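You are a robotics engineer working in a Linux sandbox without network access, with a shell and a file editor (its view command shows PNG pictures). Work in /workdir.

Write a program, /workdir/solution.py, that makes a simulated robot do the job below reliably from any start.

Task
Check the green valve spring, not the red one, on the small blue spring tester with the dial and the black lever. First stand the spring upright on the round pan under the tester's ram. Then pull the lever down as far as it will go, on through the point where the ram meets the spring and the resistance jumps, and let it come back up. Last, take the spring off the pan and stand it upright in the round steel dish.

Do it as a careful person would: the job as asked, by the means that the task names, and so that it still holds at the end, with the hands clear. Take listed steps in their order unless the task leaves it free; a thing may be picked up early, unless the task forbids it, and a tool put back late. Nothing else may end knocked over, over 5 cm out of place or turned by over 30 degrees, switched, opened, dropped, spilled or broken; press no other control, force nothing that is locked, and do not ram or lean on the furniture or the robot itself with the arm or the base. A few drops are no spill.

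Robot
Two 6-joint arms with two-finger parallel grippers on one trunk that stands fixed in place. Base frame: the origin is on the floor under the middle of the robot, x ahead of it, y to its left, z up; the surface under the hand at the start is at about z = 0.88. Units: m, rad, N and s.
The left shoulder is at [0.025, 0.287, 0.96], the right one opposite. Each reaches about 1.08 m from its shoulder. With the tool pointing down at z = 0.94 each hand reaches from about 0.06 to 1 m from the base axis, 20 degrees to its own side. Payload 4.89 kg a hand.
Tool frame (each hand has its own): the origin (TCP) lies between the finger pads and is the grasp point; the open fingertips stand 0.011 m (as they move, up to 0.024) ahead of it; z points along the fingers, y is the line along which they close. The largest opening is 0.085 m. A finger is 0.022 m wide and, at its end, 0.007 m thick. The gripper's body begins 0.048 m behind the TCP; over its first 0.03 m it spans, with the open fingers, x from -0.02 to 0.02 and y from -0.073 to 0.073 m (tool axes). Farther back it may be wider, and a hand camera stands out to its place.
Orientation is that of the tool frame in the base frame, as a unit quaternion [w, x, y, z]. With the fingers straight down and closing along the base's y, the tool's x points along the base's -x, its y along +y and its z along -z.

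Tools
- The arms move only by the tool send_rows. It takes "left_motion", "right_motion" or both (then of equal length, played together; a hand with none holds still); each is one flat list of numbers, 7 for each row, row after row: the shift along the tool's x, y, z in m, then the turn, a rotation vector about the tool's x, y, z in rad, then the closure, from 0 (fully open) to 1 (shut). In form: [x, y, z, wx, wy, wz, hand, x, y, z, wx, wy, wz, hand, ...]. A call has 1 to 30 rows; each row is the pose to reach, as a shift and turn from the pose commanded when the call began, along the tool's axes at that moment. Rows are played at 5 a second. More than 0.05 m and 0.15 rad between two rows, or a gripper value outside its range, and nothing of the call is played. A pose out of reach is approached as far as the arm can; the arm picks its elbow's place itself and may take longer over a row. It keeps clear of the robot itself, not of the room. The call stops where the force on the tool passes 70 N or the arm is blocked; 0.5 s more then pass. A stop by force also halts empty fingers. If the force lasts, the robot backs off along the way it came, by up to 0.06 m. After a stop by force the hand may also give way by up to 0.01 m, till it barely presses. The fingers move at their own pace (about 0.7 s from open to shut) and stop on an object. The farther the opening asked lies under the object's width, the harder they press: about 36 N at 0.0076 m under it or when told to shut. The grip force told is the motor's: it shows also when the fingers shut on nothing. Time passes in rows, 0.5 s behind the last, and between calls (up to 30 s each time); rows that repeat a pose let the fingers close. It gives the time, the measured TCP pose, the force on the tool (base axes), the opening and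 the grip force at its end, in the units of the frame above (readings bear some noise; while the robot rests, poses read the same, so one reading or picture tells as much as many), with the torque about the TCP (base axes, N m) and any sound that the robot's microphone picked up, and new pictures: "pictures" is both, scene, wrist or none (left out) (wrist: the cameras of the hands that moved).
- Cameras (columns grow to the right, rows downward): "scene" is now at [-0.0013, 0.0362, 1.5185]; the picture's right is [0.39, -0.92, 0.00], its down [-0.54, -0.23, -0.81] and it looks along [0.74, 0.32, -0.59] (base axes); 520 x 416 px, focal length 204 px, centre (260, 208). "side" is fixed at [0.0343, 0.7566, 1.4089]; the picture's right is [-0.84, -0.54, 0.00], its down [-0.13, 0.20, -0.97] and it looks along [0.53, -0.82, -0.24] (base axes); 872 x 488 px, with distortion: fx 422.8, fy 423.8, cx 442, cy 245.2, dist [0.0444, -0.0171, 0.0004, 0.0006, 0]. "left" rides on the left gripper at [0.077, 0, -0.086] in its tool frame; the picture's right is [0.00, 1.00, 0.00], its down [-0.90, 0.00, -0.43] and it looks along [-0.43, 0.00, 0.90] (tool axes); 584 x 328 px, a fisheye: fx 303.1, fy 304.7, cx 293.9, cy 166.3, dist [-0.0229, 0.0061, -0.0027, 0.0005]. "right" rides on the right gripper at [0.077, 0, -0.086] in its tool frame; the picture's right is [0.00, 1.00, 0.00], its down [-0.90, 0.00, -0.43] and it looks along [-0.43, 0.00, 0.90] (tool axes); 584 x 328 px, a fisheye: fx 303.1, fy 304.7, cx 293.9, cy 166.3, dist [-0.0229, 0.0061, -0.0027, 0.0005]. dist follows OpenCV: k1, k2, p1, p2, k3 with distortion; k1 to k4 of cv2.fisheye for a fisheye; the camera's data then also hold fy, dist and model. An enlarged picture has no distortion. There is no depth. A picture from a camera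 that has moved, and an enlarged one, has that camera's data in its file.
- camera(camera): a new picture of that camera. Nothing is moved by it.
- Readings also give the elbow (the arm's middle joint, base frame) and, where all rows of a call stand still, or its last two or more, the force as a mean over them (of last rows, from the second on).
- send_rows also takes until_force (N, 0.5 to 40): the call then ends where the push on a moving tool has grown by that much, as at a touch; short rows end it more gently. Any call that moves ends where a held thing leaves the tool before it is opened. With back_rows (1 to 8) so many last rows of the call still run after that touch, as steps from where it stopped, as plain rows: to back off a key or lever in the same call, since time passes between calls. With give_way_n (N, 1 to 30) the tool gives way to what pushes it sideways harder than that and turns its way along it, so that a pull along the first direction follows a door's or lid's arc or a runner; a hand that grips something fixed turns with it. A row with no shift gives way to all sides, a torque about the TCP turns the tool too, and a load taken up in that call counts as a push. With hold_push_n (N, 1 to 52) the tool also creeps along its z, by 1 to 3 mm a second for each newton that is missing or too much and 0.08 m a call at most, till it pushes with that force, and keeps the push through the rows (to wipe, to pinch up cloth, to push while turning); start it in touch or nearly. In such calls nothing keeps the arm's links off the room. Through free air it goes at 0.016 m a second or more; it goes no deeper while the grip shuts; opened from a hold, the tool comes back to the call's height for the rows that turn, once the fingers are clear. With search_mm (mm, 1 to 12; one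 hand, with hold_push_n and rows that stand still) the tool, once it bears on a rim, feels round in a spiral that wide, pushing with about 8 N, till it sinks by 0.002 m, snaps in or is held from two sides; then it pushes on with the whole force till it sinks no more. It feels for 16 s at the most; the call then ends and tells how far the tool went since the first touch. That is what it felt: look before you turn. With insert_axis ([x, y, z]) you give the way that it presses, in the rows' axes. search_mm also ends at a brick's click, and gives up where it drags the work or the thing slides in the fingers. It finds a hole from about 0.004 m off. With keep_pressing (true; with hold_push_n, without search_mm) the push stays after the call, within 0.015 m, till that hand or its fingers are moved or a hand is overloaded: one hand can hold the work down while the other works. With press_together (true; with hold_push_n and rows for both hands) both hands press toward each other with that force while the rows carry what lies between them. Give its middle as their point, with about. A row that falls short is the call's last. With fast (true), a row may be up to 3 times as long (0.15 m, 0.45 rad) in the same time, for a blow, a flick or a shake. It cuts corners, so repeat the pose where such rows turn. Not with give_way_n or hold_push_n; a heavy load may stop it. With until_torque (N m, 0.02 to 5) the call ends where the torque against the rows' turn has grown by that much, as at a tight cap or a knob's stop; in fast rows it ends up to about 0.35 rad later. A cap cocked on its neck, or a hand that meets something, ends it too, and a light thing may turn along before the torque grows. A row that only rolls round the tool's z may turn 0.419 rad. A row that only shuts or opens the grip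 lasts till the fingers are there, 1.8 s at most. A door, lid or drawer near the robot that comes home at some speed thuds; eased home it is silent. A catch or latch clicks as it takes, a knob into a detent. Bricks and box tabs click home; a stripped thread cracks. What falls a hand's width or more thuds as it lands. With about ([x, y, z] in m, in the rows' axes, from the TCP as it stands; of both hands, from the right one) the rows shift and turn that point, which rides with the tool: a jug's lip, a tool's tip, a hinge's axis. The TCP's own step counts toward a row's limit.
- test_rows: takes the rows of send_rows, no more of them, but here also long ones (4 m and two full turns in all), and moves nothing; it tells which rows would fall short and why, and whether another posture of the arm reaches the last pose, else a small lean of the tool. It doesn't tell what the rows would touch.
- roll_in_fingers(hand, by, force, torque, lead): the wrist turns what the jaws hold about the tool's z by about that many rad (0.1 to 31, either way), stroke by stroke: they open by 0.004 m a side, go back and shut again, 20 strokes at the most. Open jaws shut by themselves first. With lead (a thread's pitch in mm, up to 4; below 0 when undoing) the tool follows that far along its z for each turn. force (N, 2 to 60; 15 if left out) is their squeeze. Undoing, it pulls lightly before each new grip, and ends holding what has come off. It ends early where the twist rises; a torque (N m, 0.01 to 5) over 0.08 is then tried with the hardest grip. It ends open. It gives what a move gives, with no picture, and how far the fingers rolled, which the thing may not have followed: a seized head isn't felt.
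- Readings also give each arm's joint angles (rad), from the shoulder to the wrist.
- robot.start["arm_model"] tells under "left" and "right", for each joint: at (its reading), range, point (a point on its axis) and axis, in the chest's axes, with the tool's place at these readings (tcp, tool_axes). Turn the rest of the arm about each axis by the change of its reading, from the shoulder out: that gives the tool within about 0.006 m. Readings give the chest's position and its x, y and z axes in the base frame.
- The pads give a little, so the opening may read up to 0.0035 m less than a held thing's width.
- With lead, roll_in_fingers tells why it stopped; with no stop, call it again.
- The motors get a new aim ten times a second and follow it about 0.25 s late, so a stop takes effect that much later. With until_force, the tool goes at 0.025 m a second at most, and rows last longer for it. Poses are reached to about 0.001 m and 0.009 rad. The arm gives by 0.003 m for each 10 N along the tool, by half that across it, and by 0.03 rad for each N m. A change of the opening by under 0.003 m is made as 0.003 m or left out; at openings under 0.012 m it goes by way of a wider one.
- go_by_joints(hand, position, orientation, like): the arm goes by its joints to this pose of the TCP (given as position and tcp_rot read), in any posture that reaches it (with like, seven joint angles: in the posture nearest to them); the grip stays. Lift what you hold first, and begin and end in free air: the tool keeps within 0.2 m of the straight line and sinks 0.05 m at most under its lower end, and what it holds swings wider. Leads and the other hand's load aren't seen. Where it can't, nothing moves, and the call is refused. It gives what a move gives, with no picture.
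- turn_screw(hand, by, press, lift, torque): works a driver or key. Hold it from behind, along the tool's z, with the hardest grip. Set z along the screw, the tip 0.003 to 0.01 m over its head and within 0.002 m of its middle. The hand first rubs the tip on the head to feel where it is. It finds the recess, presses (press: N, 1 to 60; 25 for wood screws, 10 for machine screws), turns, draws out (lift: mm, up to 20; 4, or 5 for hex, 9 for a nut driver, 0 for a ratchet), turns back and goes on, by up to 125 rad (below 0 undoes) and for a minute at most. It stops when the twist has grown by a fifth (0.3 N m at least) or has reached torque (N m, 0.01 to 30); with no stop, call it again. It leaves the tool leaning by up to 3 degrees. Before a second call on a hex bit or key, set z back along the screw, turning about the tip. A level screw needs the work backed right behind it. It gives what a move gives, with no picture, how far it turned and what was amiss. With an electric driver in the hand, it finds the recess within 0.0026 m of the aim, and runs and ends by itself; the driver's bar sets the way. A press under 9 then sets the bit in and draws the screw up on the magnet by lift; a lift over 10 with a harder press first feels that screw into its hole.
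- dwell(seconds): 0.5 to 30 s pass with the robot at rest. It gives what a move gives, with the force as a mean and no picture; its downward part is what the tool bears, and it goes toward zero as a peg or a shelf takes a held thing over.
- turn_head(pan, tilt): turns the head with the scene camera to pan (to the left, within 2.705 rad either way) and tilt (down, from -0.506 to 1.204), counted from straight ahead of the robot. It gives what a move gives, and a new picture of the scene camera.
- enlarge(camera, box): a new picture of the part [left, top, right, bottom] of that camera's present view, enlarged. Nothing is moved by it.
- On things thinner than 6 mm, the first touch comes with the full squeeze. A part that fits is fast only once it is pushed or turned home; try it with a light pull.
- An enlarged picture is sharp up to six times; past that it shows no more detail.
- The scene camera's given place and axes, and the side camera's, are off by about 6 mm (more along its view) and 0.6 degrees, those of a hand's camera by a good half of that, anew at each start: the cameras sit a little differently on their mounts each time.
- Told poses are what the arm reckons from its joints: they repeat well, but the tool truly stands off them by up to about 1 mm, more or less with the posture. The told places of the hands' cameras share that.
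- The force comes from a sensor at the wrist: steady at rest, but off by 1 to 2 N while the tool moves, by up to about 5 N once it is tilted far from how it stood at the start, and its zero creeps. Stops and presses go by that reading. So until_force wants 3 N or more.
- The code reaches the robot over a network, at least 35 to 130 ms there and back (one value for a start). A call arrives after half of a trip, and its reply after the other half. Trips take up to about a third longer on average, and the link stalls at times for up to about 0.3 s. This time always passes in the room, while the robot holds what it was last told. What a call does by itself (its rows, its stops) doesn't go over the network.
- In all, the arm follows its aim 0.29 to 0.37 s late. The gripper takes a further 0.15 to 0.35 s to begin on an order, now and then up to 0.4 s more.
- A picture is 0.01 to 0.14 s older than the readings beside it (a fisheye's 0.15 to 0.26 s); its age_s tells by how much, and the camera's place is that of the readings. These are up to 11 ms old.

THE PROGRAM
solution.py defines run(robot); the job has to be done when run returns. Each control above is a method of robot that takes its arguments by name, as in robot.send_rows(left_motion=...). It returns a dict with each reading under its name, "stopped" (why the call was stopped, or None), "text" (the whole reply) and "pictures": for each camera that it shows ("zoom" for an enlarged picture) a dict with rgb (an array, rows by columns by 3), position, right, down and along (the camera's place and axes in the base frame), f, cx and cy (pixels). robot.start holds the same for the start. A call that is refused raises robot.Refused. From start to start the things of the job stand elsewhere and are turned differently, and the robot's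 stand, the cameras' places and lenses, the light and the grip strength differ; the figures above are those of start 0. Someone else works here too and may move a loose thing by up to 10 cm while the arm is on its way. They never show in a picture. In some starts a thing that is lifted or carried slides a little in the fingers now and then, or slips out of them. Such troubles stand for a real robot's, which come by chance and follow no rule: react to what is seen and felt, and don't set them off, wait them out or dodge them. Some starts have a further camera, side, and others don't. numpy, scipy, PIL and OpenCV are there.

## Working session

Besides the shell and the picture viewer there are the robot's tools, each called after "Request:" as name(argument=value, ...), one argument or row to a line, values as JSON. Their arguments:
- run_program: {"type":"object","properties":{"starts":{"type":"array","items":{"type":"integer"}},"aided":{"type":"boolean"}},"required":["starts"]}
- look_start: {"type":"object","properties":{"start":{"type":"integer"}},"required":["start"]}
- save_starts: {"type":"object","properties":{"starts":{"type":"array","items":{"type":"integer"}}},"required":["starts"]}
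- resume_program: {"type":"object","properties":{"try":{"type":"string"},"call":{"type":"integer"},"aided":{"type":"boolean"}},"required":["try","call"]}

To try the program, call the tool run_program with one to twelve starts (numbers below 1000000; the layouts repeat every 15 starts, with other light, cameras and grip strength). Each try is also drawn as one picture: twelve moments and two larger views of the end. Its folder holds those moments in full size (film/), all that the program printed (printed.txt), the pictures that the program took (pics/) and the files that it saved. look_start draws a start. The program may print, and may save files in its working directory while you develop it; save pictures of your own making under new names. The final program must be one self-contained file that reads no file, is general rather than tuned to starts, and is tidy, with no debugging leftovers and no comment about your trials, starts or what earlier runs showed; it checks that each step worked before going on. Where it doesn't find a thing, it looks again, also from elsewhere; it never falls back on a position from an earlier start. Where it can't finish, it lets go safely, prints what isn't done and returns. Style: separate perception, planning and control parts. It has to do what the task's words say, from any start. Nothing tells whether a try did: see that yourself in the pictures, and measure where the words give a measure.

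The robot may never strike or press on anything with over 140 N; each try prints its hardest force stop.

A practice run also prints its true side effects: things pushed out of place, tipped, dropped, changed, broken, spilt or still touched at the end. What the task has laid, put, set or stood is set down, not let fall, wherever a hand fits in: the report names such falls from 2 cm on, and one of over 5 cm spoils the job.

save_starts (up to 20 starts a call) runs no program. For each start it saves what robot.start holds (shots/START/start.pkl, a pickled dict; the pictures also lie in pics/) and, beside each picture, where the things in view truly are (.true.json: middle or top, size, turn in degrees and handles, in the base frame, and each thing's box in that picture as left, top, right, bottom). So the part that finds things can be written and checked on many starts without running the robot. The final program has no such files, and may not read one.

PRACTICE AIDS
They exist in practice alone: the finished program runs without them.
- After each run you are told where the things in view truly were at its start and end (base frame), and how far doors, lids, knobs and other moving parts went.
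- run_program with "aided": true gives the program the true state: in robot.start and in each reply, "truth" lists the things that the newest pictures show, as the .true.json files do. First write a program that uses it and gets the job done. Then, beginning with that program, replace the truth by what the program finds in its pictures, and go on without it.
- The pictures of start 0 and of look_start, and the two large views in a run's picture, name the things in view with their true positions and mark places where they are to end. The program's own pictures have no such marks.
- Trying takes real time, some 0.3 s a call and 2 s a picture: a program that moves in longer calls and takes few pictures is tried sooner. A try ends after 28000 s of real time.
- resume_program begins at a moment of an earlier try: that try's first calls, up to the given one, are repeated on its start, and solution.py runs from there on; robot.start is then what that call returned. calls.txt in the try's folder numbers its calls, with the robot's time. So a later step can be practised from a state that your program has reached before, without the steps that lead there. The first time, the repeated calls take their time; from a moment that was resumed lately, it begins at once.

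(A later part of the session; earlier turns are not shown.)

Request:
run_program(
  starts=[132,137,138,135,142,143,144,145,146,147,148,149],
)

```text
start 132: the program ran to its end; ended at 499 s after 224 calls; force stops 0; side effects: none; picture: runs/028_start132/film.png
truly, at the start (base frame, m): valve spring middle [0.668, -0.323, 0.897], turned 83.0 degrees; spring tester pan top [0.755, -0.05, 0.965], turned -90.0 degrees; spring tester lever middle [0.696, -0.096, 1.235], turned to -0.0 degrees (shut 0.0, open 75.0); parts dish top [0.551, 0.085, 0.894], turned 27.0 degrees
truly, at the end (base frame, m): valve spring middle [0.556, 0.094, 0.911], turned 169.0 degrees; spring tester pan top [0.755, -0.05, 0.965], turned -90.0 degrees; spring tester lever middle [0.696, -0.096, 1.235], turned to -0.0 degrees (shut 0.0, open 75.0); parts dish top [0.551, 0.085, 0.894], turned 27.0 degrees
truly, parts that move: spring tester lever turns from 0 (shut) to 75 (open) degrees: -0 at the start, -0 to 74.9 on the way, -0 at the end; spring tester ram slides from 0 (shut) to 40 (open) mm: 0 at the start, 0 to 39.9 on the way, 0 at the end; first spring retainer slides from 0 (shut) to 16 (open) mm: -0 at the start, -0 to 16 on the way, -0 at the end; second spring retainer slides from 0 (shut) to 16 (open) mm: -0 at the start, -0 to -0 on the way, -0 at the end; bearing heater lid turns from 0 (shut) to 100 (open) degrees: -0 at the start, -0 to -0 on the way, -0 at the end; bearing heater switch turns from 0 (shut) to 90 (open) degrees: 0 at the start, 0 to 0 on the way, 0 at the end; spark test button slides from 0 (shut) to 4 (open) mm: -0 at the start, -0 to -0 on the way, -0 at the end; spark plug tester hood turns from 0 (shut) to 100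 (open) degrees: -0 at the start, -0 to -0 on the way, -0 at the end
Setback: stopped in row 7 (right hand): the held thing left the tool; the commanded pose is now the measured one
Setback: stopped in row 6 (right hand): the held thing left the tool; the commanded pose is now the measured one
Setback: stopped in row 9 (right hand): the held thing left the tool; the commanded pose is now the measured one
Done: the spring was tested and stands in the dish.

start 137: the program ran to its end; ended at 248 s after 116 calls; force stops 0; side effects: none; picture: runs/028_start137/film.png
truly, at the start (base frame, m): valve spring middle [0.574, -0.129, 0.897], turned -161.0 degrees; spring tester pan top [0.755, -0.05, 0.965], turned -90.0 degrees; spring tester lever middle [0.696, -0.096, 1.235], turned to -0.0 degrees (shut 0.0, open 75.0); parts dish top [0.59, 0.014, 0.894], turned 110.0 degrees
truly, at the end (base frame, m): valve spring middle [0.596, 0.021, 0.911], turned -121.0 degrees; spring tester pan top [0.755, -0.05, 0.965], turned -90.0 degrees; spring tester lever middle [0.696, -0.096, 1.235], turned to -0.0 degrees (shut 0.0, open 75.0); parts dish top [0.59, 0.014, 0.894], turned 110.0 degrees
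truly, parts that move: spring tester lever turns from 0 (shut) to 75 (open) degrees: -0 at the start, -0 to 74.9 on the way, -0 at the end; first spring retainer slides from 0 (shut) to 16 (open) mm: -0 at the start, -0 to 16 on the way, -0 at the end; spring tester ram slides from 0 (shut) to 40 (open) mm: 0 at the start, 0 to 40 on the way, 0 at the end; second spring retainer slides from 0 (shut) to 16 (open) mm: -0 at the start, -0 to -0 on the way, -0 at the end; spark test button slides from 0 (shut) to 4 (open) mm: -0 at the start, -0 to -0 on the way, -0 at the end; bearing heater lid turns from 0 (shut) to 100 (open) degrees: -0 at the start, -0 to -0 on the way, -0 at the end; bearing heater switch turns from 0 (shut) to 90 (open) degrees: 0 at the start, 0 to 0 on the way, 0 at the end; spark plug tester hood turns from 0 (shut) to 100 (open) degrees: -0 at the start, -0 to -0 on the way, -0 at the end
Done: the spring was tested and stands in the dish.

start 138: the program ran to its end; ended at 446 s after 189 calls; force stops 0; side effects: none; picture: runs/028_start138/film.png
truly, at the start (base frame, m): valve spring middle [0.739, -0.222, 0.897], turned -130.0 degrees; spring tester pan top [0.755, -0.1, 0.965], turned -90.0 degrees; spring tester lever middle [0.696, -0.146, 1.235], turned to -0.0 degrees (shut 0.0, open 75.0); parts dish top [0.545, 0.029, 0.894], turned 18.0 degrees
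truly, at the end (base frame, m): valve spring middle [0.542, 0.037, 0.911], turned 173.0 degrees; spring tester pan top [0.755, -0.1, 0.965], turned -90.0 degrees; spring tester lever middle [0.696, -0.146, 1.235], turned to -0.0 degrees (shut 0.0, open 75.0); parts dish top [0.545, 0.029, 0.894], turned 18.0 degrees
truly, parts that move: spring tester lever turns from 0 (shut) to 75 (open) degrees: -0 at the start, -0 to 75 on the way, -0 at the end; spring tester ram slides from 0 (shut) to 40 (open) mm: 0 at the start, 0 to 40 on the way, 0 at the end; first spring retainer slides from 0 (shut) to 16 (open) mm: -0 at the start, -0 to 16 on the way, -0 at the end; second spring retainer slides from 0 (shut) to 16 (open) mm: -0 at the start, -0 to -0 on the way, -0 at the end; spark test button slides from 0 (shut) to 4 (open) mm: -0 at the start, -0 to -0 on the way, -0 at the end; bearing heater lid turns from 0 (shut) to 100 (open) degrees: -0 at the start, -0 to -0 on the way, -0 at the end; bearing heater switch turns from 0 (shut) to 90 (open) degrees: 0 at the start, 0 to 0 on the way, 0 at the end; spark plug tester switch turns from 0 (shut) to 90 (open) degrees: 0 at the start, 0 to 0 on the way, 0 at the end
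Setback: stopped in row 5 (right hand): the held thing left the tool; the commanded pose is now the measured one
Setback: stopped in row 9 (right hand): the held thing left the tool; the commanded pose is now the measured one
Done: the spring was tested and stands in the dish.

start 135: the program ran to its end; ended at 264 s after 117 calls; force stops 0; side effects: none; picture: runs/028_start135/film.png
truly, at the start (base frame, m): valve spring middle [0.58, -0.05, 0.897], turned -159.0 degrees; spring tester pan top [0.705, 0.1, 0.965], turned -90.0 degrees; spring tester lever middle [0.646, 0.054, 1.235], turned to -0.0 degrees (shut 0.0, open 75.0); parts dish top [0.548, 0.186, 0.894], turned 57.0 degrees
truly, at the end (base frame, m): valve spring middle [0.558, 0.186, 0.911], turned -130.0 degrees; spring tester pan top [0.705, 0.1, 0.965], turned -90.0 degrees; spring tester lever middle [0.646, 0.054, 1.235], turned to -0.0 degrees (shut 0.0, open 75.0); parts dish top [0.548, 0.186, 0.894], turned 57.0 degrees
truly, parts that move: spring tester lever turns from 0 (shut) to 75 (open) degrees: -0 at the start, -0 to 74.9 on the way, -0 at the end; spring tester ram slides from 0 (shut) to 40 (open) mm: 0 at the start, 0 to 39.9 on the way, 0 at the end; first spring retainer slides from 0 (shut) to 16 (open) mm: -0 at the start, -0 to 16 on the way, -0 at the end; second spring retainer slides from 0 (shut) to 16 (open) mm: -0 at the start, -0 to -0 on the way, -0 at the end; spark test button slides from 0 (shut) to 4 (open) mm: -0 at the start, -0 to -0 on the way, -0 at the end; spark plug tester switch turns from 0 (shut) to 90 (open) degrees: 0 at the start, 0 to 0 on the way, 0 at the end; spark plug tester hood turns from 0 (shut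) to 100 (open) degrees: -0 at the start, -0 to -0 on the way, -0 at the end; plug cleaning button slides from 0 (shut) to 4 (open) mm: -0 at the start, -0 to -0 on the way, -0 at the end
Done: the spring was tested and stands in the dish.

start 142: the program ran to its end; ended at 314 s after 141 calls; force stops 0; side effects: none; picture: runs/028_start142/film.png
truly, at the start (base frame, m): valve spring middle [0.637, -0.174, 0.897], turned 166.0 degrees; spring tester pan top [0.755, -0.1, 0.965], turned -90.0 degrees; spring tester lever middle [0.696, -0.146, 1.235], turned to -0.0 degrees (shut 0.0, open 75.0); parts dish top [0.564, 0.023, 0.894], turned 31.0 degrees
truly, at the end (base frame, m): valve spring middle [0.569, 0.03, 0.911], turned -133.0 degrees; spring tester pan top [0.755, -0.1, 0.965], turned -90.0 degrees; spring tester lever middle [0.696, -0.146, 1.235], turned to -0.0 degrees (shut 0.0, open 75.0); parts dish top [0.564, 0.023, 0.894], turned 31.0 degrees
truly, parts that move: spring tester lever turns from 0 (shut) to 75 (open) degrees: -0 at the start, -0 to 74.9 on the way, -0 at the end; spring tester ram slides from 0 (shut) to 40 (open) mm: 0 at the start, 0 to 40 on the way, 0 at the end; second spring retainer slides from 0 (shut) to 16 (open) mm: -0 at the start, -0 to -0 on the way, -0 at the end; first spring retainer slides from 0 (shut) to 16 (open) mm: -0 at the start, -0 to 16 on the way, -0 at the end; bearing heater lid turns from 0 (shut) to 100 (open) degrees: -0 at the start, -0 to -0 on the way, -0 at the end; bearing heater switch turns from 0 (shut) to 90 (open) degrees: 0 at the start, 0 to 0 on the way, 0 at the end; spark test button slides from 0 (shut) to 4 (open) mm: -0 at the start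, -0 to -0 on the way, -0 at the end; spark plug tester switch turns from 0 (shut) to 90 (open) degrees: 0 at the start, 0 to 0 on the way, 0 at the end
Done: the spring was tested and stands in the dish.

start 143: the program ran to its end; ended at 335 s after 142 calls; force stops 0; side effects: none; picture: runs/028_start143/film.png
truly, at the start (base frame, m): valve spring middle [0.469, 0.064, 0.897], turned -166.0 degrees; spring tester pan top [0.755, -0.05, 0.965], turned -90.0 degrees; spring tester lever middle [0.696, -0.096, 1.235], turned to -0.0 degrees (shut 0.0, open 75.0); parts dish top [0.645, 0.156, 0.894], turned 174.0 degrees
truly, at the end (base frame, m): valve spring middle [0.65, 0.161, 0.911], turned -146.0 degrees; spring tester pan top [0.755, -0.05, 0.965], turned -90.0 degrees; spring tester lever middle [0.696, -0.096, 1.235], turned to -0.0 degrees (shut 0.0, open 75.0); parts dish top [0.645, 0.156, 0.894], turned 174.0 degrees
truly, parts that move: spring tester lever turns from 0 (shut) to 75 (open) degrees: -0 at the start, -0 to 75 on the way, -0 at the end; spring tester ram slides from 0 (shut) to 40 (open) mm: 0 at the start, 0 to 40 on the way, 0 at the end; second spring retainer slides from 0 (shut) to 16 (open) mm: -0 at the start, -0 to -0 on the way, -0 at the end; first spring retainer slides from 0 (shut) to 16 (open) mm: -0 at the start, -0 to 16 on the way, -0 at the end; bearing heater lid turns from 0 (shut) to 100 (open) degrees: -0 at the start, -0 to -0 on the way, -0 at the end; spark test button slides from 0 (shut) to 4 (open) mm: -0 at the start, -0 to -0 on the way, -0 at the end; spark plug tester switch turns from 0 (shut) to 90 (open) degrees: 0 at the start, 0 to 0 on the way, 0 at the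 end; bearing heater switch turns from 0 (shut) to 90 (open) degrees: 0 at the start, 0 to 0 on the way, 0 at the end
Setback: stopped in row 11 (right hand): the held thing left the tool; the commanded pose is now the measured one
Done: the spring was tested and stands in the dish.

start 144: the program ran to its end; ended at 317 s after 142 calls; force stops 0; side effects: none; picture: runs/028_start144/film.png
truly, at the start (base frame, m): valve spring middle [0.544, -0.334, 0.897], turned 8.0 degrees; spring tester pan top [0.755, -0.15, 0.965], turned -90.0 degrees; spring tester lever middle [0.696, -0.196, 1.235], turned to -0.0 degrees (shut 0.0, open 75.0); parts dish top [0.519, 0.071, 0.894], turned -104.0 degrees
truly, at the end (base frame, m): valve spring middle [0.528, 0.08, 0.911], turned 106.0 degrees; spring tester pan top [0.755, -0.15, 0.965], turned -90.0 degrees; spring tester lever middle [0.696, -0.196, 1.235], turned to -0.0 degrees (shut 0.0, open 75.0); parts dish top [0.519, 0.071, 0.894], turned -104.0 degrees
truly, parts that move: spring tester lever turns from 0 (shut) to 75 (open) degrees: -0 at the start, -0 to 75 on the way, -0 at the end; spring tester ram slides from 0 (shut) to 40 (open) mm: 0 at the start, 0 to 40 on the way, 0 at the end; first spring retainer slides from 0 (shut) to 16 (open) mm: -0 at the start, -0 to 16 on the way, -0 at the end; second spring retainer slides from 0 (shut) to 16 (open) mm: -0 at the start, -0 to -0 on the way, -0 at the end; spark test button slides from 0 (shut) to 4 (open) mm: -0 at the start, -0 to -0 on the way, -0 at the end; bearing heater lid turns from 0 (shut) to 100 (open) degrees: -0 at the start, -0 to -0 on the way, -0 at the end; bearing heater switch turns from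 0 (shut) to 90 (open) degrees: 0 at the start, 0 to 0 on the way, 0 at the end; spark plug tester hood turns from 0 (shut) to 100 (open) degrees: -0 at the start, -0 to -0 on the way, -0 at the end
Setback: stopped in row 7 (right hand): the held thing left the tool; the commanded pose is now the measured one
Setback: stopped in row 4 (right hand): the held thing left the tool; the commanded pose is now the measured one
Done: the spring was tested and stands in the dish.

start 145: the program ran to its end; ended at 278 s after 131 calls; force stops 0; side effects: none; picture: runs/028_start145/film.png
truly, at the start (base frame, m): valve spring middle [0.563, -0.043, 0.897], turned -5.0 degrees; spring tester pan top [0.755, -0.05, 0.965], turned -90.0 degrees; spring tester lever middle [0.696, -0.096, 1.235], turned to -0.0 degrees (shut 0.0, open 75.0); parts dish top [0.628, 0.147, 0.894], turned -126.0 degrees
truly, at the end (base frame, m): valve spring middle [0.61, 0.11, 0.911], turned 25.0 degrees; spring tester pan top [0.755, -0.05, 0.965], turned -90.0 degrees; spring tester lever middle [0.696, -0.096, 1.235], turned to -0.0 degrees (shut 0.0, open 75.0); parts dish top [0.614, 0.121, 0.894], turned -126.0 degrees
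truly, parts that move: spring tester lever turns from 0 (shut) to 75 (open) degrees: -0 at the start, -0 to 75 on the way, -0 at the end; first spring retainer slides from 0 (shut) to 16 (open) mm: -0 at the start, -0 to 16 on the way, -0 at the end; second spring retainer slides from 0 (shut) to 16 (open) mm: -0 at the start, -0 to -0 on the way, -0 at the end; spring tester ram slides from 0 (shut) to 40 (open) mm: 0 at the start, 0 to 40 on the way, 0 at the end; spark test button slides from 0 (shut) to 4 (open) mm: -0 at the start, -0 to -0 on the way, -0 at the end; bearing heater lid turns from 0 (shut) to 100 (open) degrees: -0 at the start, -0 to -0 on the way, -0 at the end; spark plug tester switch turns from 0 (shut) to 90 (open) degrees: 0 at the start, 0 to 0 on the way, 0 at the end; bearing heater switch turns from 0 (shut) to 90 (open) degrees: 0 at the start, 0 to 0 on the way, 0 at the end
Setback: the spring did not touch down at the expected height
Done: the spring was tested and stands in the dish.

start 146: the program ran to its end; ended at 264 s after 116 calls; force stops 0; side effects: none; picture: runs/028_start146/film.png
truly, at the start (base frame, m): valve spring middle [0.629, 0.057, 0.897], turned 155.0 degrees; spring tester pan top [0.755, -0.05, 0.965], turned -90.0 degrees; spring tester lever middle [0.696, -0.096, 1.235], turned to -0.0 degrees (shut 0.0, open 75.0); parts dish top [0.579, 0.176, 0.894], turned -4.0 degrees
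truly, at the end (base frame, m): valve spring middle [0.585, 0.183, 0.911], turned -173.0 degrees; spring tester pan top [0.755, -0.05, 0.965], turned -90.0 degrees; spring tester lever middle [0.696, -0.096, 1.235], turned to -0.0 degrees (shut 0.0, open 75.0); parts dish top [0.579, 0.176, 0.894], turned -4.0 degrees
truly, parts that move: spring tester lever turns from 0 (shut) to 75 (open) degrees: -0 at the start, -0 to 74.9 on the way, -0 at the end; spring tester ram slides from 0 (shut) to 40 (open) mm: 0 at the start, 0 to 40 on the way, 0 at the end; second spring retainer slides from 0 (shut) to 16 (open) mm: -0 at the start, -0 to -0 on the way, -0 at the end; first spring retainer slides from 0 (shut) to 16 (open) mm: -0 at the start, -0 to 16 on the way, -0 at the end; bearing heater lid turns from 0 (shut) to 100 (open) degrees: -0 at the start, -0 to -0 on the way, -0 at the end; spark test button slides from 0 (shut) to 4 (open) mm: -0 at the start, -0 to -0 on the way, -0 at the end; spark plug tester switch turns from 0 (shut) to 90 (open) degrees: 0 at the start, 0 to 0 on the way, 0 at the end; spark plug tester hood turns from 0 (shut) to 100 (open) degrees: -0 at the start, -0 to -0 on the way, -0 at the end
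Done: the spring was tested and stands in the dish.

start 147: the program ran to its end; ended at 307 s after 141 calls; force stops 0; side effects: none; picture: runs/028_start147/film.png
truly, at the start (base frame, m): valve spring middle [0.668, -0.323, 0.897], turned 83.0 degrees; spring tester pan top [0.755, -0.05, 0.965], turned -90.0 degrees; spring tester lever middle [0.696, -0.096, 1.235], turned to -0.0 degrees (shut 0.0, open 75.0); parts dish top [0.551, 0.085, 0.894], turned 27.0 degrees
truly, at the end (base frame, m): valve spring middle [0.556, 0.093, 0.911], turned 165.0 degrees; spring tester pan top [0.755, -0.05, 0.965], turned -90.0 degrees; spring tester lever middle [0.696, -0.096, 1.235], turned to -0.0 degrees (shut 0.0, open 75.0); parts dish top [0.551, 0.085, 0.894], turned 27.0 degrees
truly, parts that move: spring tester lever turns from 0 (shut) to 75 (open) degrees: -0 at the start, -0 to 74.9 on the way, -0 at the end; spring tester ram slides from 0 (shut) to 40 (open) mm: 0 at the start, 0 to 39.9 on the way, 0 at the end; first spring retainer slides from 0 (shut) to 16 (open) mm: -0 at the start, -0 to 16 on the way, -0 at the end; second spring retainer slides from 0 (shut) to 16 (open) mm: -0 at the start, -0 to -0 on the way, -0 at the end; bearing heater lid turns from 0 (shut) to 100 (open) degrees: -0 at the start, -0 to -0 on the way, -0 at the end; bearing heater switch turns from 0 (shut) to 90 (open) degrees: 0 at the start, 0 to 0 on the way, 0 at the end; spark test button slides from 0 (shut) to 4 (open) mm: -0 at the start, -0 to -0 on the way, -0 at the end; spark plug tester hood turns from 0 (shut) to 100 (open) degrees: -0 at the start, -0 to -0 on the way, -0 at the end
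Done: the spring was tested and stands in the dish.

start 148: the program ran to its end; ended at 350 s after 153 calls; force stops 0; side effects: valve spring tipped; spring tester lever was not taken as far as it goes; picture: runs/028_start148/film.png
truly, at the start (base frame, m): valve spring middle [0.535, -0.256, 0.897], turned -72.0 degrees; spring tester pan top [0.755, -0.05, 0.965], turned -90.0 degrees; spring tester lever middle [0.696, -0.096, 1.235], turned to -0.0 degrees (shut 0.0, open 75.0); parts dish top [0.557, 0.171, 0.894], turned 66.0 degrees
truly, at the end (base frame, m): valve spring middle [0.945, -0.237, 0.897], turned -18.0 degrees; spring tester pan top [0.755, -0.05, 0.965], turned -90.0 degrees; spring tester lever middle [0.696, -0.096, 1.235], turned to -0.0 degrees (shut 0.0, open 75.0); parts dish top [0.557, 0.171, 0.894], turned 66.0 degrees
truly, parts that move: spring tester lever turns from 0 (shut) to 75 (open) degrees: -0 at the start, -0 to -0 on the way, -0 at the end; spring tester ram slides from 0 (shut) to 40 (open) mm: 0 at the start, 0 to 0 on the way, 0 at the end; first spring retainer slides from 0 (shut) to 16 (open) mm: -0 at the start, -0 to 10.4 on the way, -0 at the end; second spring retainer slides from 0 (shut) to 16 (open) mm: -0 at the start, -0 to -0 on the way, -0 at the end; bearing heater lid turns from 0 (shut) to 100 (open) degrees: -0 at the start, -0 to -0 on the way, -0 at the end; bearing heater switch turns from 0 (shut) to 90 (open) degrees: 0 at the start, 0 to 0 on the way, 0 at the end; spark test button slides from 0 (shut) to 4 (open) mm: -0 at the start, -0 to -0 on the way, -0 at the end; spark plug tester switch turns from 0 (shut) to 90 (open) degrees: 0 at the start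, 0 to 0 on the way, 0 at the end
Setback: stopped in row 8 (right hand): the held thing left the tool; the commanded pose is now the measured one
Setback: no free path was found
Setback: stopped in row 11 (right hand): the held thing left the tool; the commanded pose is now the measured one
Stopped: the green spring was not found. Not done: stand the green spring on the pan; pull the lever and let it come back up; stand the spring in the dish; take the hand away

start 149: the program ran to its end; ended at 238 s after 116 calls; force stops 0; side effects: none; picture: runs/028_start149/film.png
truly, at the start (base frame, m): valve spring middle [0.697, -0.18, 0.897], turned -51.0 degrees; spring tester pan top [0.755, -0.05, 0.965], turned -90.0 degrees; spring tester lever middle [0.696, -0.096, 1.235], turned to -0.0 degrees (shut 0.0, open 75.0); parts dish top [0.518, 0.147, 0.894], turned -118.0 degrees
truly, at the end (base frame, m): valve spring middle [0.526, 0.158, 0.911], turned -3.0 degrees; spring tester pan top [0.755, -0.05, 0.965], turned -90.0 degrees; spring tester lever middle [0.696, -0.096, 1.235], turned to -0.0 degrees (shut 0.0, open 75.0); parts dish top [0.518, 0.147, 0.894], turned -118.0 degrees
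truly, parts that move: spring tester lever turns from 0 (shut) to 75 (open) degrees: -0 at the start, -0 to 75 on the way, -0 at the end; spring tester ram slides from 0 (shut) to 40 (open) mm: 0 at the start, 0 to 40 on the way, 0 at the end; first spring retainer slides from 0 (shut) to 16 (open) mm: -0 at the start, -0 to 16 on the way, -0 at the end; second spring retainer slides from 0 (shut) to 16 (open) mm: -0 at the start, -0 to -0 on the way, -0 at the end; bearing heater lid turns from 0 (shut) to 100 (open) degrees: -0 at the start, -0 to -0 on the way, -0 at the end; bearing heater switch turns from 0 (shut) to 90 (open) degrees: 0 at the start, 0 to 0 on the way, 0 at the end; spark test button slides from 0 (shut) to 4 (open) mm: -0 at the start, -0 to -0 on the way, -0 at the end; spark plug tester hood turns from 0 (shut) to 100 (open) degrees: -0 at the start, -0 to -0 on the way, -0 at the end
Done: the spring was tested and stands in the dish.
```

```bash
cd /workdir; ls runs | tail -15; grep -v "aim\|travel" runs/028_start148/log.txt | cut -c1-220 | head -150
```

```text
025_start132
026_start132
027_start132
028_start132
028_start135
028_start137
028_start138
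028_start142
028_start143
028_start144
028_start145
028_start146
028_start147
028_start148
028_start149
[  3   0.0]  see#3 scene G (array([ 0.539, -0.256,  0.899]), 1) R [ 0.594 -0.387  0.899] D [0.56  0.172 0.896]
[ 22  23.8] pads [-1.3803  2.0318  2.8465] 0.98
[ 22  23.8]  see#10 scene G - R - D [0.559 0.17  0.895]
[ 22  23.8]  see#14 scene G - R - D [0.557 0.173 0.895]
[ 22  23.8]  see#18 scene G (array([ 0.536, -0.257,  0.898]), 1) R [ 0.589 -0.386  0.898] D [0.558 0.173 0.895]
[ 22  23.8]  see#22 scene G (array([ 0.534, -0.257,  0.898]), 1) R - D [0.558 0.173 0.895]
[ 22  23.8]  see#9 right G - R - D -
[ 22  23.8]  see#13 right G - R - D -
[ 22  23.8]  see#17 right G - R [ 0.588 -0.386  0.898] D [0.555 0.17  0.895]
[ 22  23.8]  see#21 right G - R [0.761 0.44  0.899] D [0.558 0.17  0.895]
[ 22  23.8] survey True right tester [ 0.7551 -0.0493  0.8811] yaw 0.23 mount [-0.0017  0.0021  0.0023  0.0004 -0.01    0.0001]
[ 22  23.8] transfer 1.9s ('at [ 0.527 -0.259  0.907] z [ 0.86  0.31 -0.39] y [ 0.34 -0.94  0.  ] open 56 worth 7.7 q5 -1.0', True)
[ 25  43.1]  see#25 right G (array([ 0.535, -0.256,  0.898]), 1) R [ 0.573 -0.397  0.899] D -
[ 27  47.4]  see#27 right G (array([ 0.535, -0.256,  0.898]), 1) R - D -
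[ 30  54.0]  see#30 right G (array([ 0.535, -0.256,  0.898]), 1) R - D -
[ 31  57.2] clasp True 0.0356 21.7 F [-3.2  3.3  0.2]
[ 35  62.0]  see#35 right G - R [ 0.577 -0.398  0.899] D -
[ 35  62.0] grip True c [-5.6  0.  10.7] pitch 23.3 true [] w 0.0356
[ 35  62.0] unload 0.2s at [ 0.749 -0.054  0.992] z [ 0.7   0.59 -0.4 ] y [ 0.65 -0.76  0.  ] open 56 worth 9.1 q5 -1.0
[ 36  62.0] STOP stopped in row 8 (right hand): the held thing left the tool; the commanded pose is now the
[ 36  66.9] move miss (array([-0.0001, -0.0006,  0.0006]), array([ 0.0011,  0.005 , -0.0043])) [-4.2  2.1 -1.2] [ 0.038  0.337  1.707 -0.033 -0.974 -0.298] 
[ 37  69.6] Setback: stopped in row 8 (right hand): the held thing left the tool; the commanded pose is now the measured one
[ 39  71.8]  see#39 right G - R - D -
[ 40  71.8]  see#40 right G - R - D -
[ 41  71.8]  see#41 scene G - R [ 0.595 -0.377  0.899] D [0.556 0.172 0.895]
[ 43  78.2]  see#43 right G - R - D [0.555 0.169 0.895]
[ 44  78.2]  see#44 right G (array([ 0.697, -0.314,  0.898]), 1) R [ 0.589 -0.387  0.898] D [0.556 0.17  0.895]
[ 44  78.2] transfer 2.9s ('at [ 0.694 -0.311  0.912] z [ 0.53 -0.63 -0.57] y [-0.77 -0.64  0.  ] open 56 worth 0.2 q5 2.5', False)
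[ 44  78.2] Setback: no free path was found
[ 44  78.2] transfer 2.8s ('at [ 0.696 -0.311  0.914] z [ 0.22 -0.6  -0.77] y [-0.94 -0.34  0.  ] open 56 worth -0.0 q5 2.3', False)
[ 50 109.3]  see#50 right G (array([ 0.699, -0.304,  0.899]), 0) R - D -
[ 50 109.3] transfer 2.9s ('at [ 0.691 -0.304  0.921] z [ 0.27 -0.58 -0.77] y [ 0.91  0.42 -0.  ] open 70 worth 15.6 q5 2.3', False)
[ 56 136.3]  see#56 right G (array([ 0.695, -0.295,  0.899]), 0) R - D -
[ 56 136.3] transfer 3.2s ('at [ 0.687 -0.295  0.921] z [ 0.31 -0.56 -0.77] y [ 0.87  0.49 -0.  ] open 70 worth 16.5 q5 2.3', False)
[ 58 145.0]  see#58 right G (array([ 0.694, -0.295,  0.899]), 0) R - D -
[ 60 152.1]  see#60 right G (array([ 0.695, -0.297,  0.899]), 0) R - D -
[ 63 159.7]  see#63 right G (array([ 0.698, -0.303,  0.899]), 0) R - D -
[ 64 165.3] clasp True 0.0416 22.1 F [0.4 1.5 7.1]
[ 68 169.9]  see#68 right G - R - D -
[ 68 169.9] grip True c [ 5.9  7.2 23.8] pitch -180.0 true [] w 0.0416
[ 68 169.9] unload 0.4s at [ 0.616 -0.239  0.921] z [-0.   -0.64 -0.77] y [ 1. -0. -0.] open 70 worth 18.8 q5 2.2
[ 70 175.4]  see#70 right G - R - D -
[ 70 175.4] grip True c [ 5.9  7.2 23.8] pitch -180.0 true [] w 0.0424
[ 72 178.3]  see#72 right G - R - D -
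[ 72 178.3] grip True c [ 5.9  7.2 23.8] pitch -180.0 true [] w 0.0424
[ 75 183.3] STOP stopped in row 19 (right hand): the force on the tool changed by as much as was asked; the
[ 75 187.7] feel True left 36.0 F [2.  1.3 4.2] T [ 0.22  0.18 -0.13]
[ 81 195.6]  see#81 right G (array([ 0.628, -0.244,  0.899]), 0) R [ 0.59  -0.395  0.898] D -
[ 86 213.1]  see#86 right G (array([ 0.624, -0.256,  0.899]), 0) R [ 0.589 -0.387  0.898] D -
[ 86 213.1] transfer 0.5s ('at [ 0.611 -0.256  0.913] z [ 0.36  0.01 -0.93] y [-0.03  1.    0.  ] open 56 worth 1.4 q5 1.6', True)
[ 91 229.5]  see#91 right G (array([ 0.627, -0.256,  0.899]), 0) R [ 0.591 -0.387  0.898] D -
[ 93 236.8]  see#93 right G (array([ 0.626, -0.256,  0.899]), 0) R - D -
[ 96 243.4]  see#96 right G (array([ 0.623, -0.256,  0.899]), 0) R - D -
[ 97 246.9] clasp True 0.0359 21.9 F [-1.1  1.8  0.3]
[101 252.1]  see#101 right G - R [ 0.591 -0.387  0.898] D -
[101 252.1] grip True c [-4.8  0.  16. ] pitch 21.0 true [] w 0.0359
[101 252.1] unload 0.2s at [ 0.748 -0.061  0.993] z [ 0.46  0.81 -0.36] y [ 0.87 -0.5   0.  ] open 56 worth 9.7 q5 0.5
[102 252.1] STOP stopped in row 11 (right hand): the held thing left the tool; the commanded pose is now th
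[102 257.5] move miss (array([0.0079, 0.0481, 0.0352]), array([-0.2255,  0.6739,  1.3705])) [-3.1  1.6 -1.7] [-0.009  0.183  2.023  2.726  1.206  0.901] 
[103 260.2] Setback: stopped in row 11 (right hand): the held thing left the tool; the commanded pose is now the measured one
[105 262.3]  see#105 right G - R - D -
[106 262.3]  see#106 right G - R [ 0.591 -0.39   0.898] D -
[107 262.3]  see#107 scene G - R - D [0.556 0.171 0.895]
[111 278.7]  see#111 right G - R - D [0.555 0.168 0.895]
[112 278.7]  see#112 right G - R [ 0.589 -0.387  0.898] D [0.557 0.173 0.895]
[113 278.7]  see#113 scene G - R [ 0.589 -0.387  0.898] D [0.556 0.171 0.895]
[115 284.1]  see#115 right G - R [ 0.589 -0.388  0.898] D -
[116 284.1]  see#116 right G - R [ 0.589 -0.387  0.898] D [0.556 0.172 0.895]
[117 284.1]  see#117 scene G - R - D [0.556 0.172 0.895]
[119 291.4]  see#119 right G - R - D [0.556 0.171 0.895]
[120 291.4]  see#120 right G - R - D [0.556 0.171 0.895]
[121 291.4]  see#121 scene G - R [ 0.589 -0.386  0.898] D [0.556 0.169 0.895]
[123 296.8]  see#123 right G - R - D -
[124 296.8]  see#124 right G - R - D [0.557 0.169 0.895]
[125 296.8]  see#125 scene G - R [ 0.589 -0.387  0.898] D [0.556 0.172 0.895]
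[127 302.8]  see#127 right G - R - D -
[128 302.8]  see#128 right G - R [ 0.725 -0.543  0.899] D -
[129 302.8]  see#129 scene G - R [ 0.59  -0.387  0.898] D [0.555 0.173 0.895]
[132 314.6]  see#132 right G - R [0.76  0.39  0.899] D -
[133 314.6]  see#133 right G - R - D -
[134 314.6]  see#134 scene G - R - D [0.556 0.17  0.895]
[136 322.7]  see#136 right G - R - D -
[137 322.7]  see#137 right G - R - D -
[138 322.7]  see#138 scene G - R - D [0.556 0.172 0.895]
[140 327.2]  see#140 right G - R - D -
[141 327.2]  see#141 right G - R [ 0.589 -0.387  0.898] D [0.556 0.17  0.895]
[142 327.2]  see#142 scene G - R - D [0.556 0.172 0.895]
[144 333.2]  see#144 right G - R - D [0.556 0.17  0.895]
[145 333.2]  see#145 right G - R [ 0.59  -0.388  0.898] D [0.555 0.174 0.895]
[146 333.2]  see#146 scene G - R [ 0.589 -0.387  0.898] D [0.556 0.171 0.895]
[148 338.7]  see#148 right G - R - D [0.555 0.168 0.895]
[149 338.7]  see#149 right G - R - D [0.556 0.17  0.895]
[150 338.7]  see#150 scene G - R [ 0.59  -0.388  0.898] D [0.556 0.172 0.895]
[153 349.7] Stopped: the green spring was not found. Not done: stand the green spring on the pan; pull the lever and let it come back up; stand the spring in the dish; take the hand away
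[153 349.7] END
```

```bash
cd /workdir; ls runs/028_start148; wc -l src/*.py; cat runs/028_start148/printed.txt | tail -20
```

```text
calls.txt
film
film.png
log.txt
pics
printed.txt
solution.py
views.pkl
   209 src/a_geometry.py
   121 src/b_shapes.py
   337 src/c_perception.py
   350 src/c_things.py
    50 src/c_world.py
    60 src/c_zeyes.py
   485 src/d_planning.py
   583 src/e_control.py
  2195 total
Setback: stopped in row 8 (right hand): the held thing left the tool; the commanded pose is now the measured one
Setback: no free path was found
Setback: stopped in row 11 (right hand): the held thing left the tool; the commanded pose is now the measured one
Stopped: the green spring was not found. Not done: stand the green spring on the pan; pull the lever and let it come back up; stand the spring in the dish; take the hand away
```

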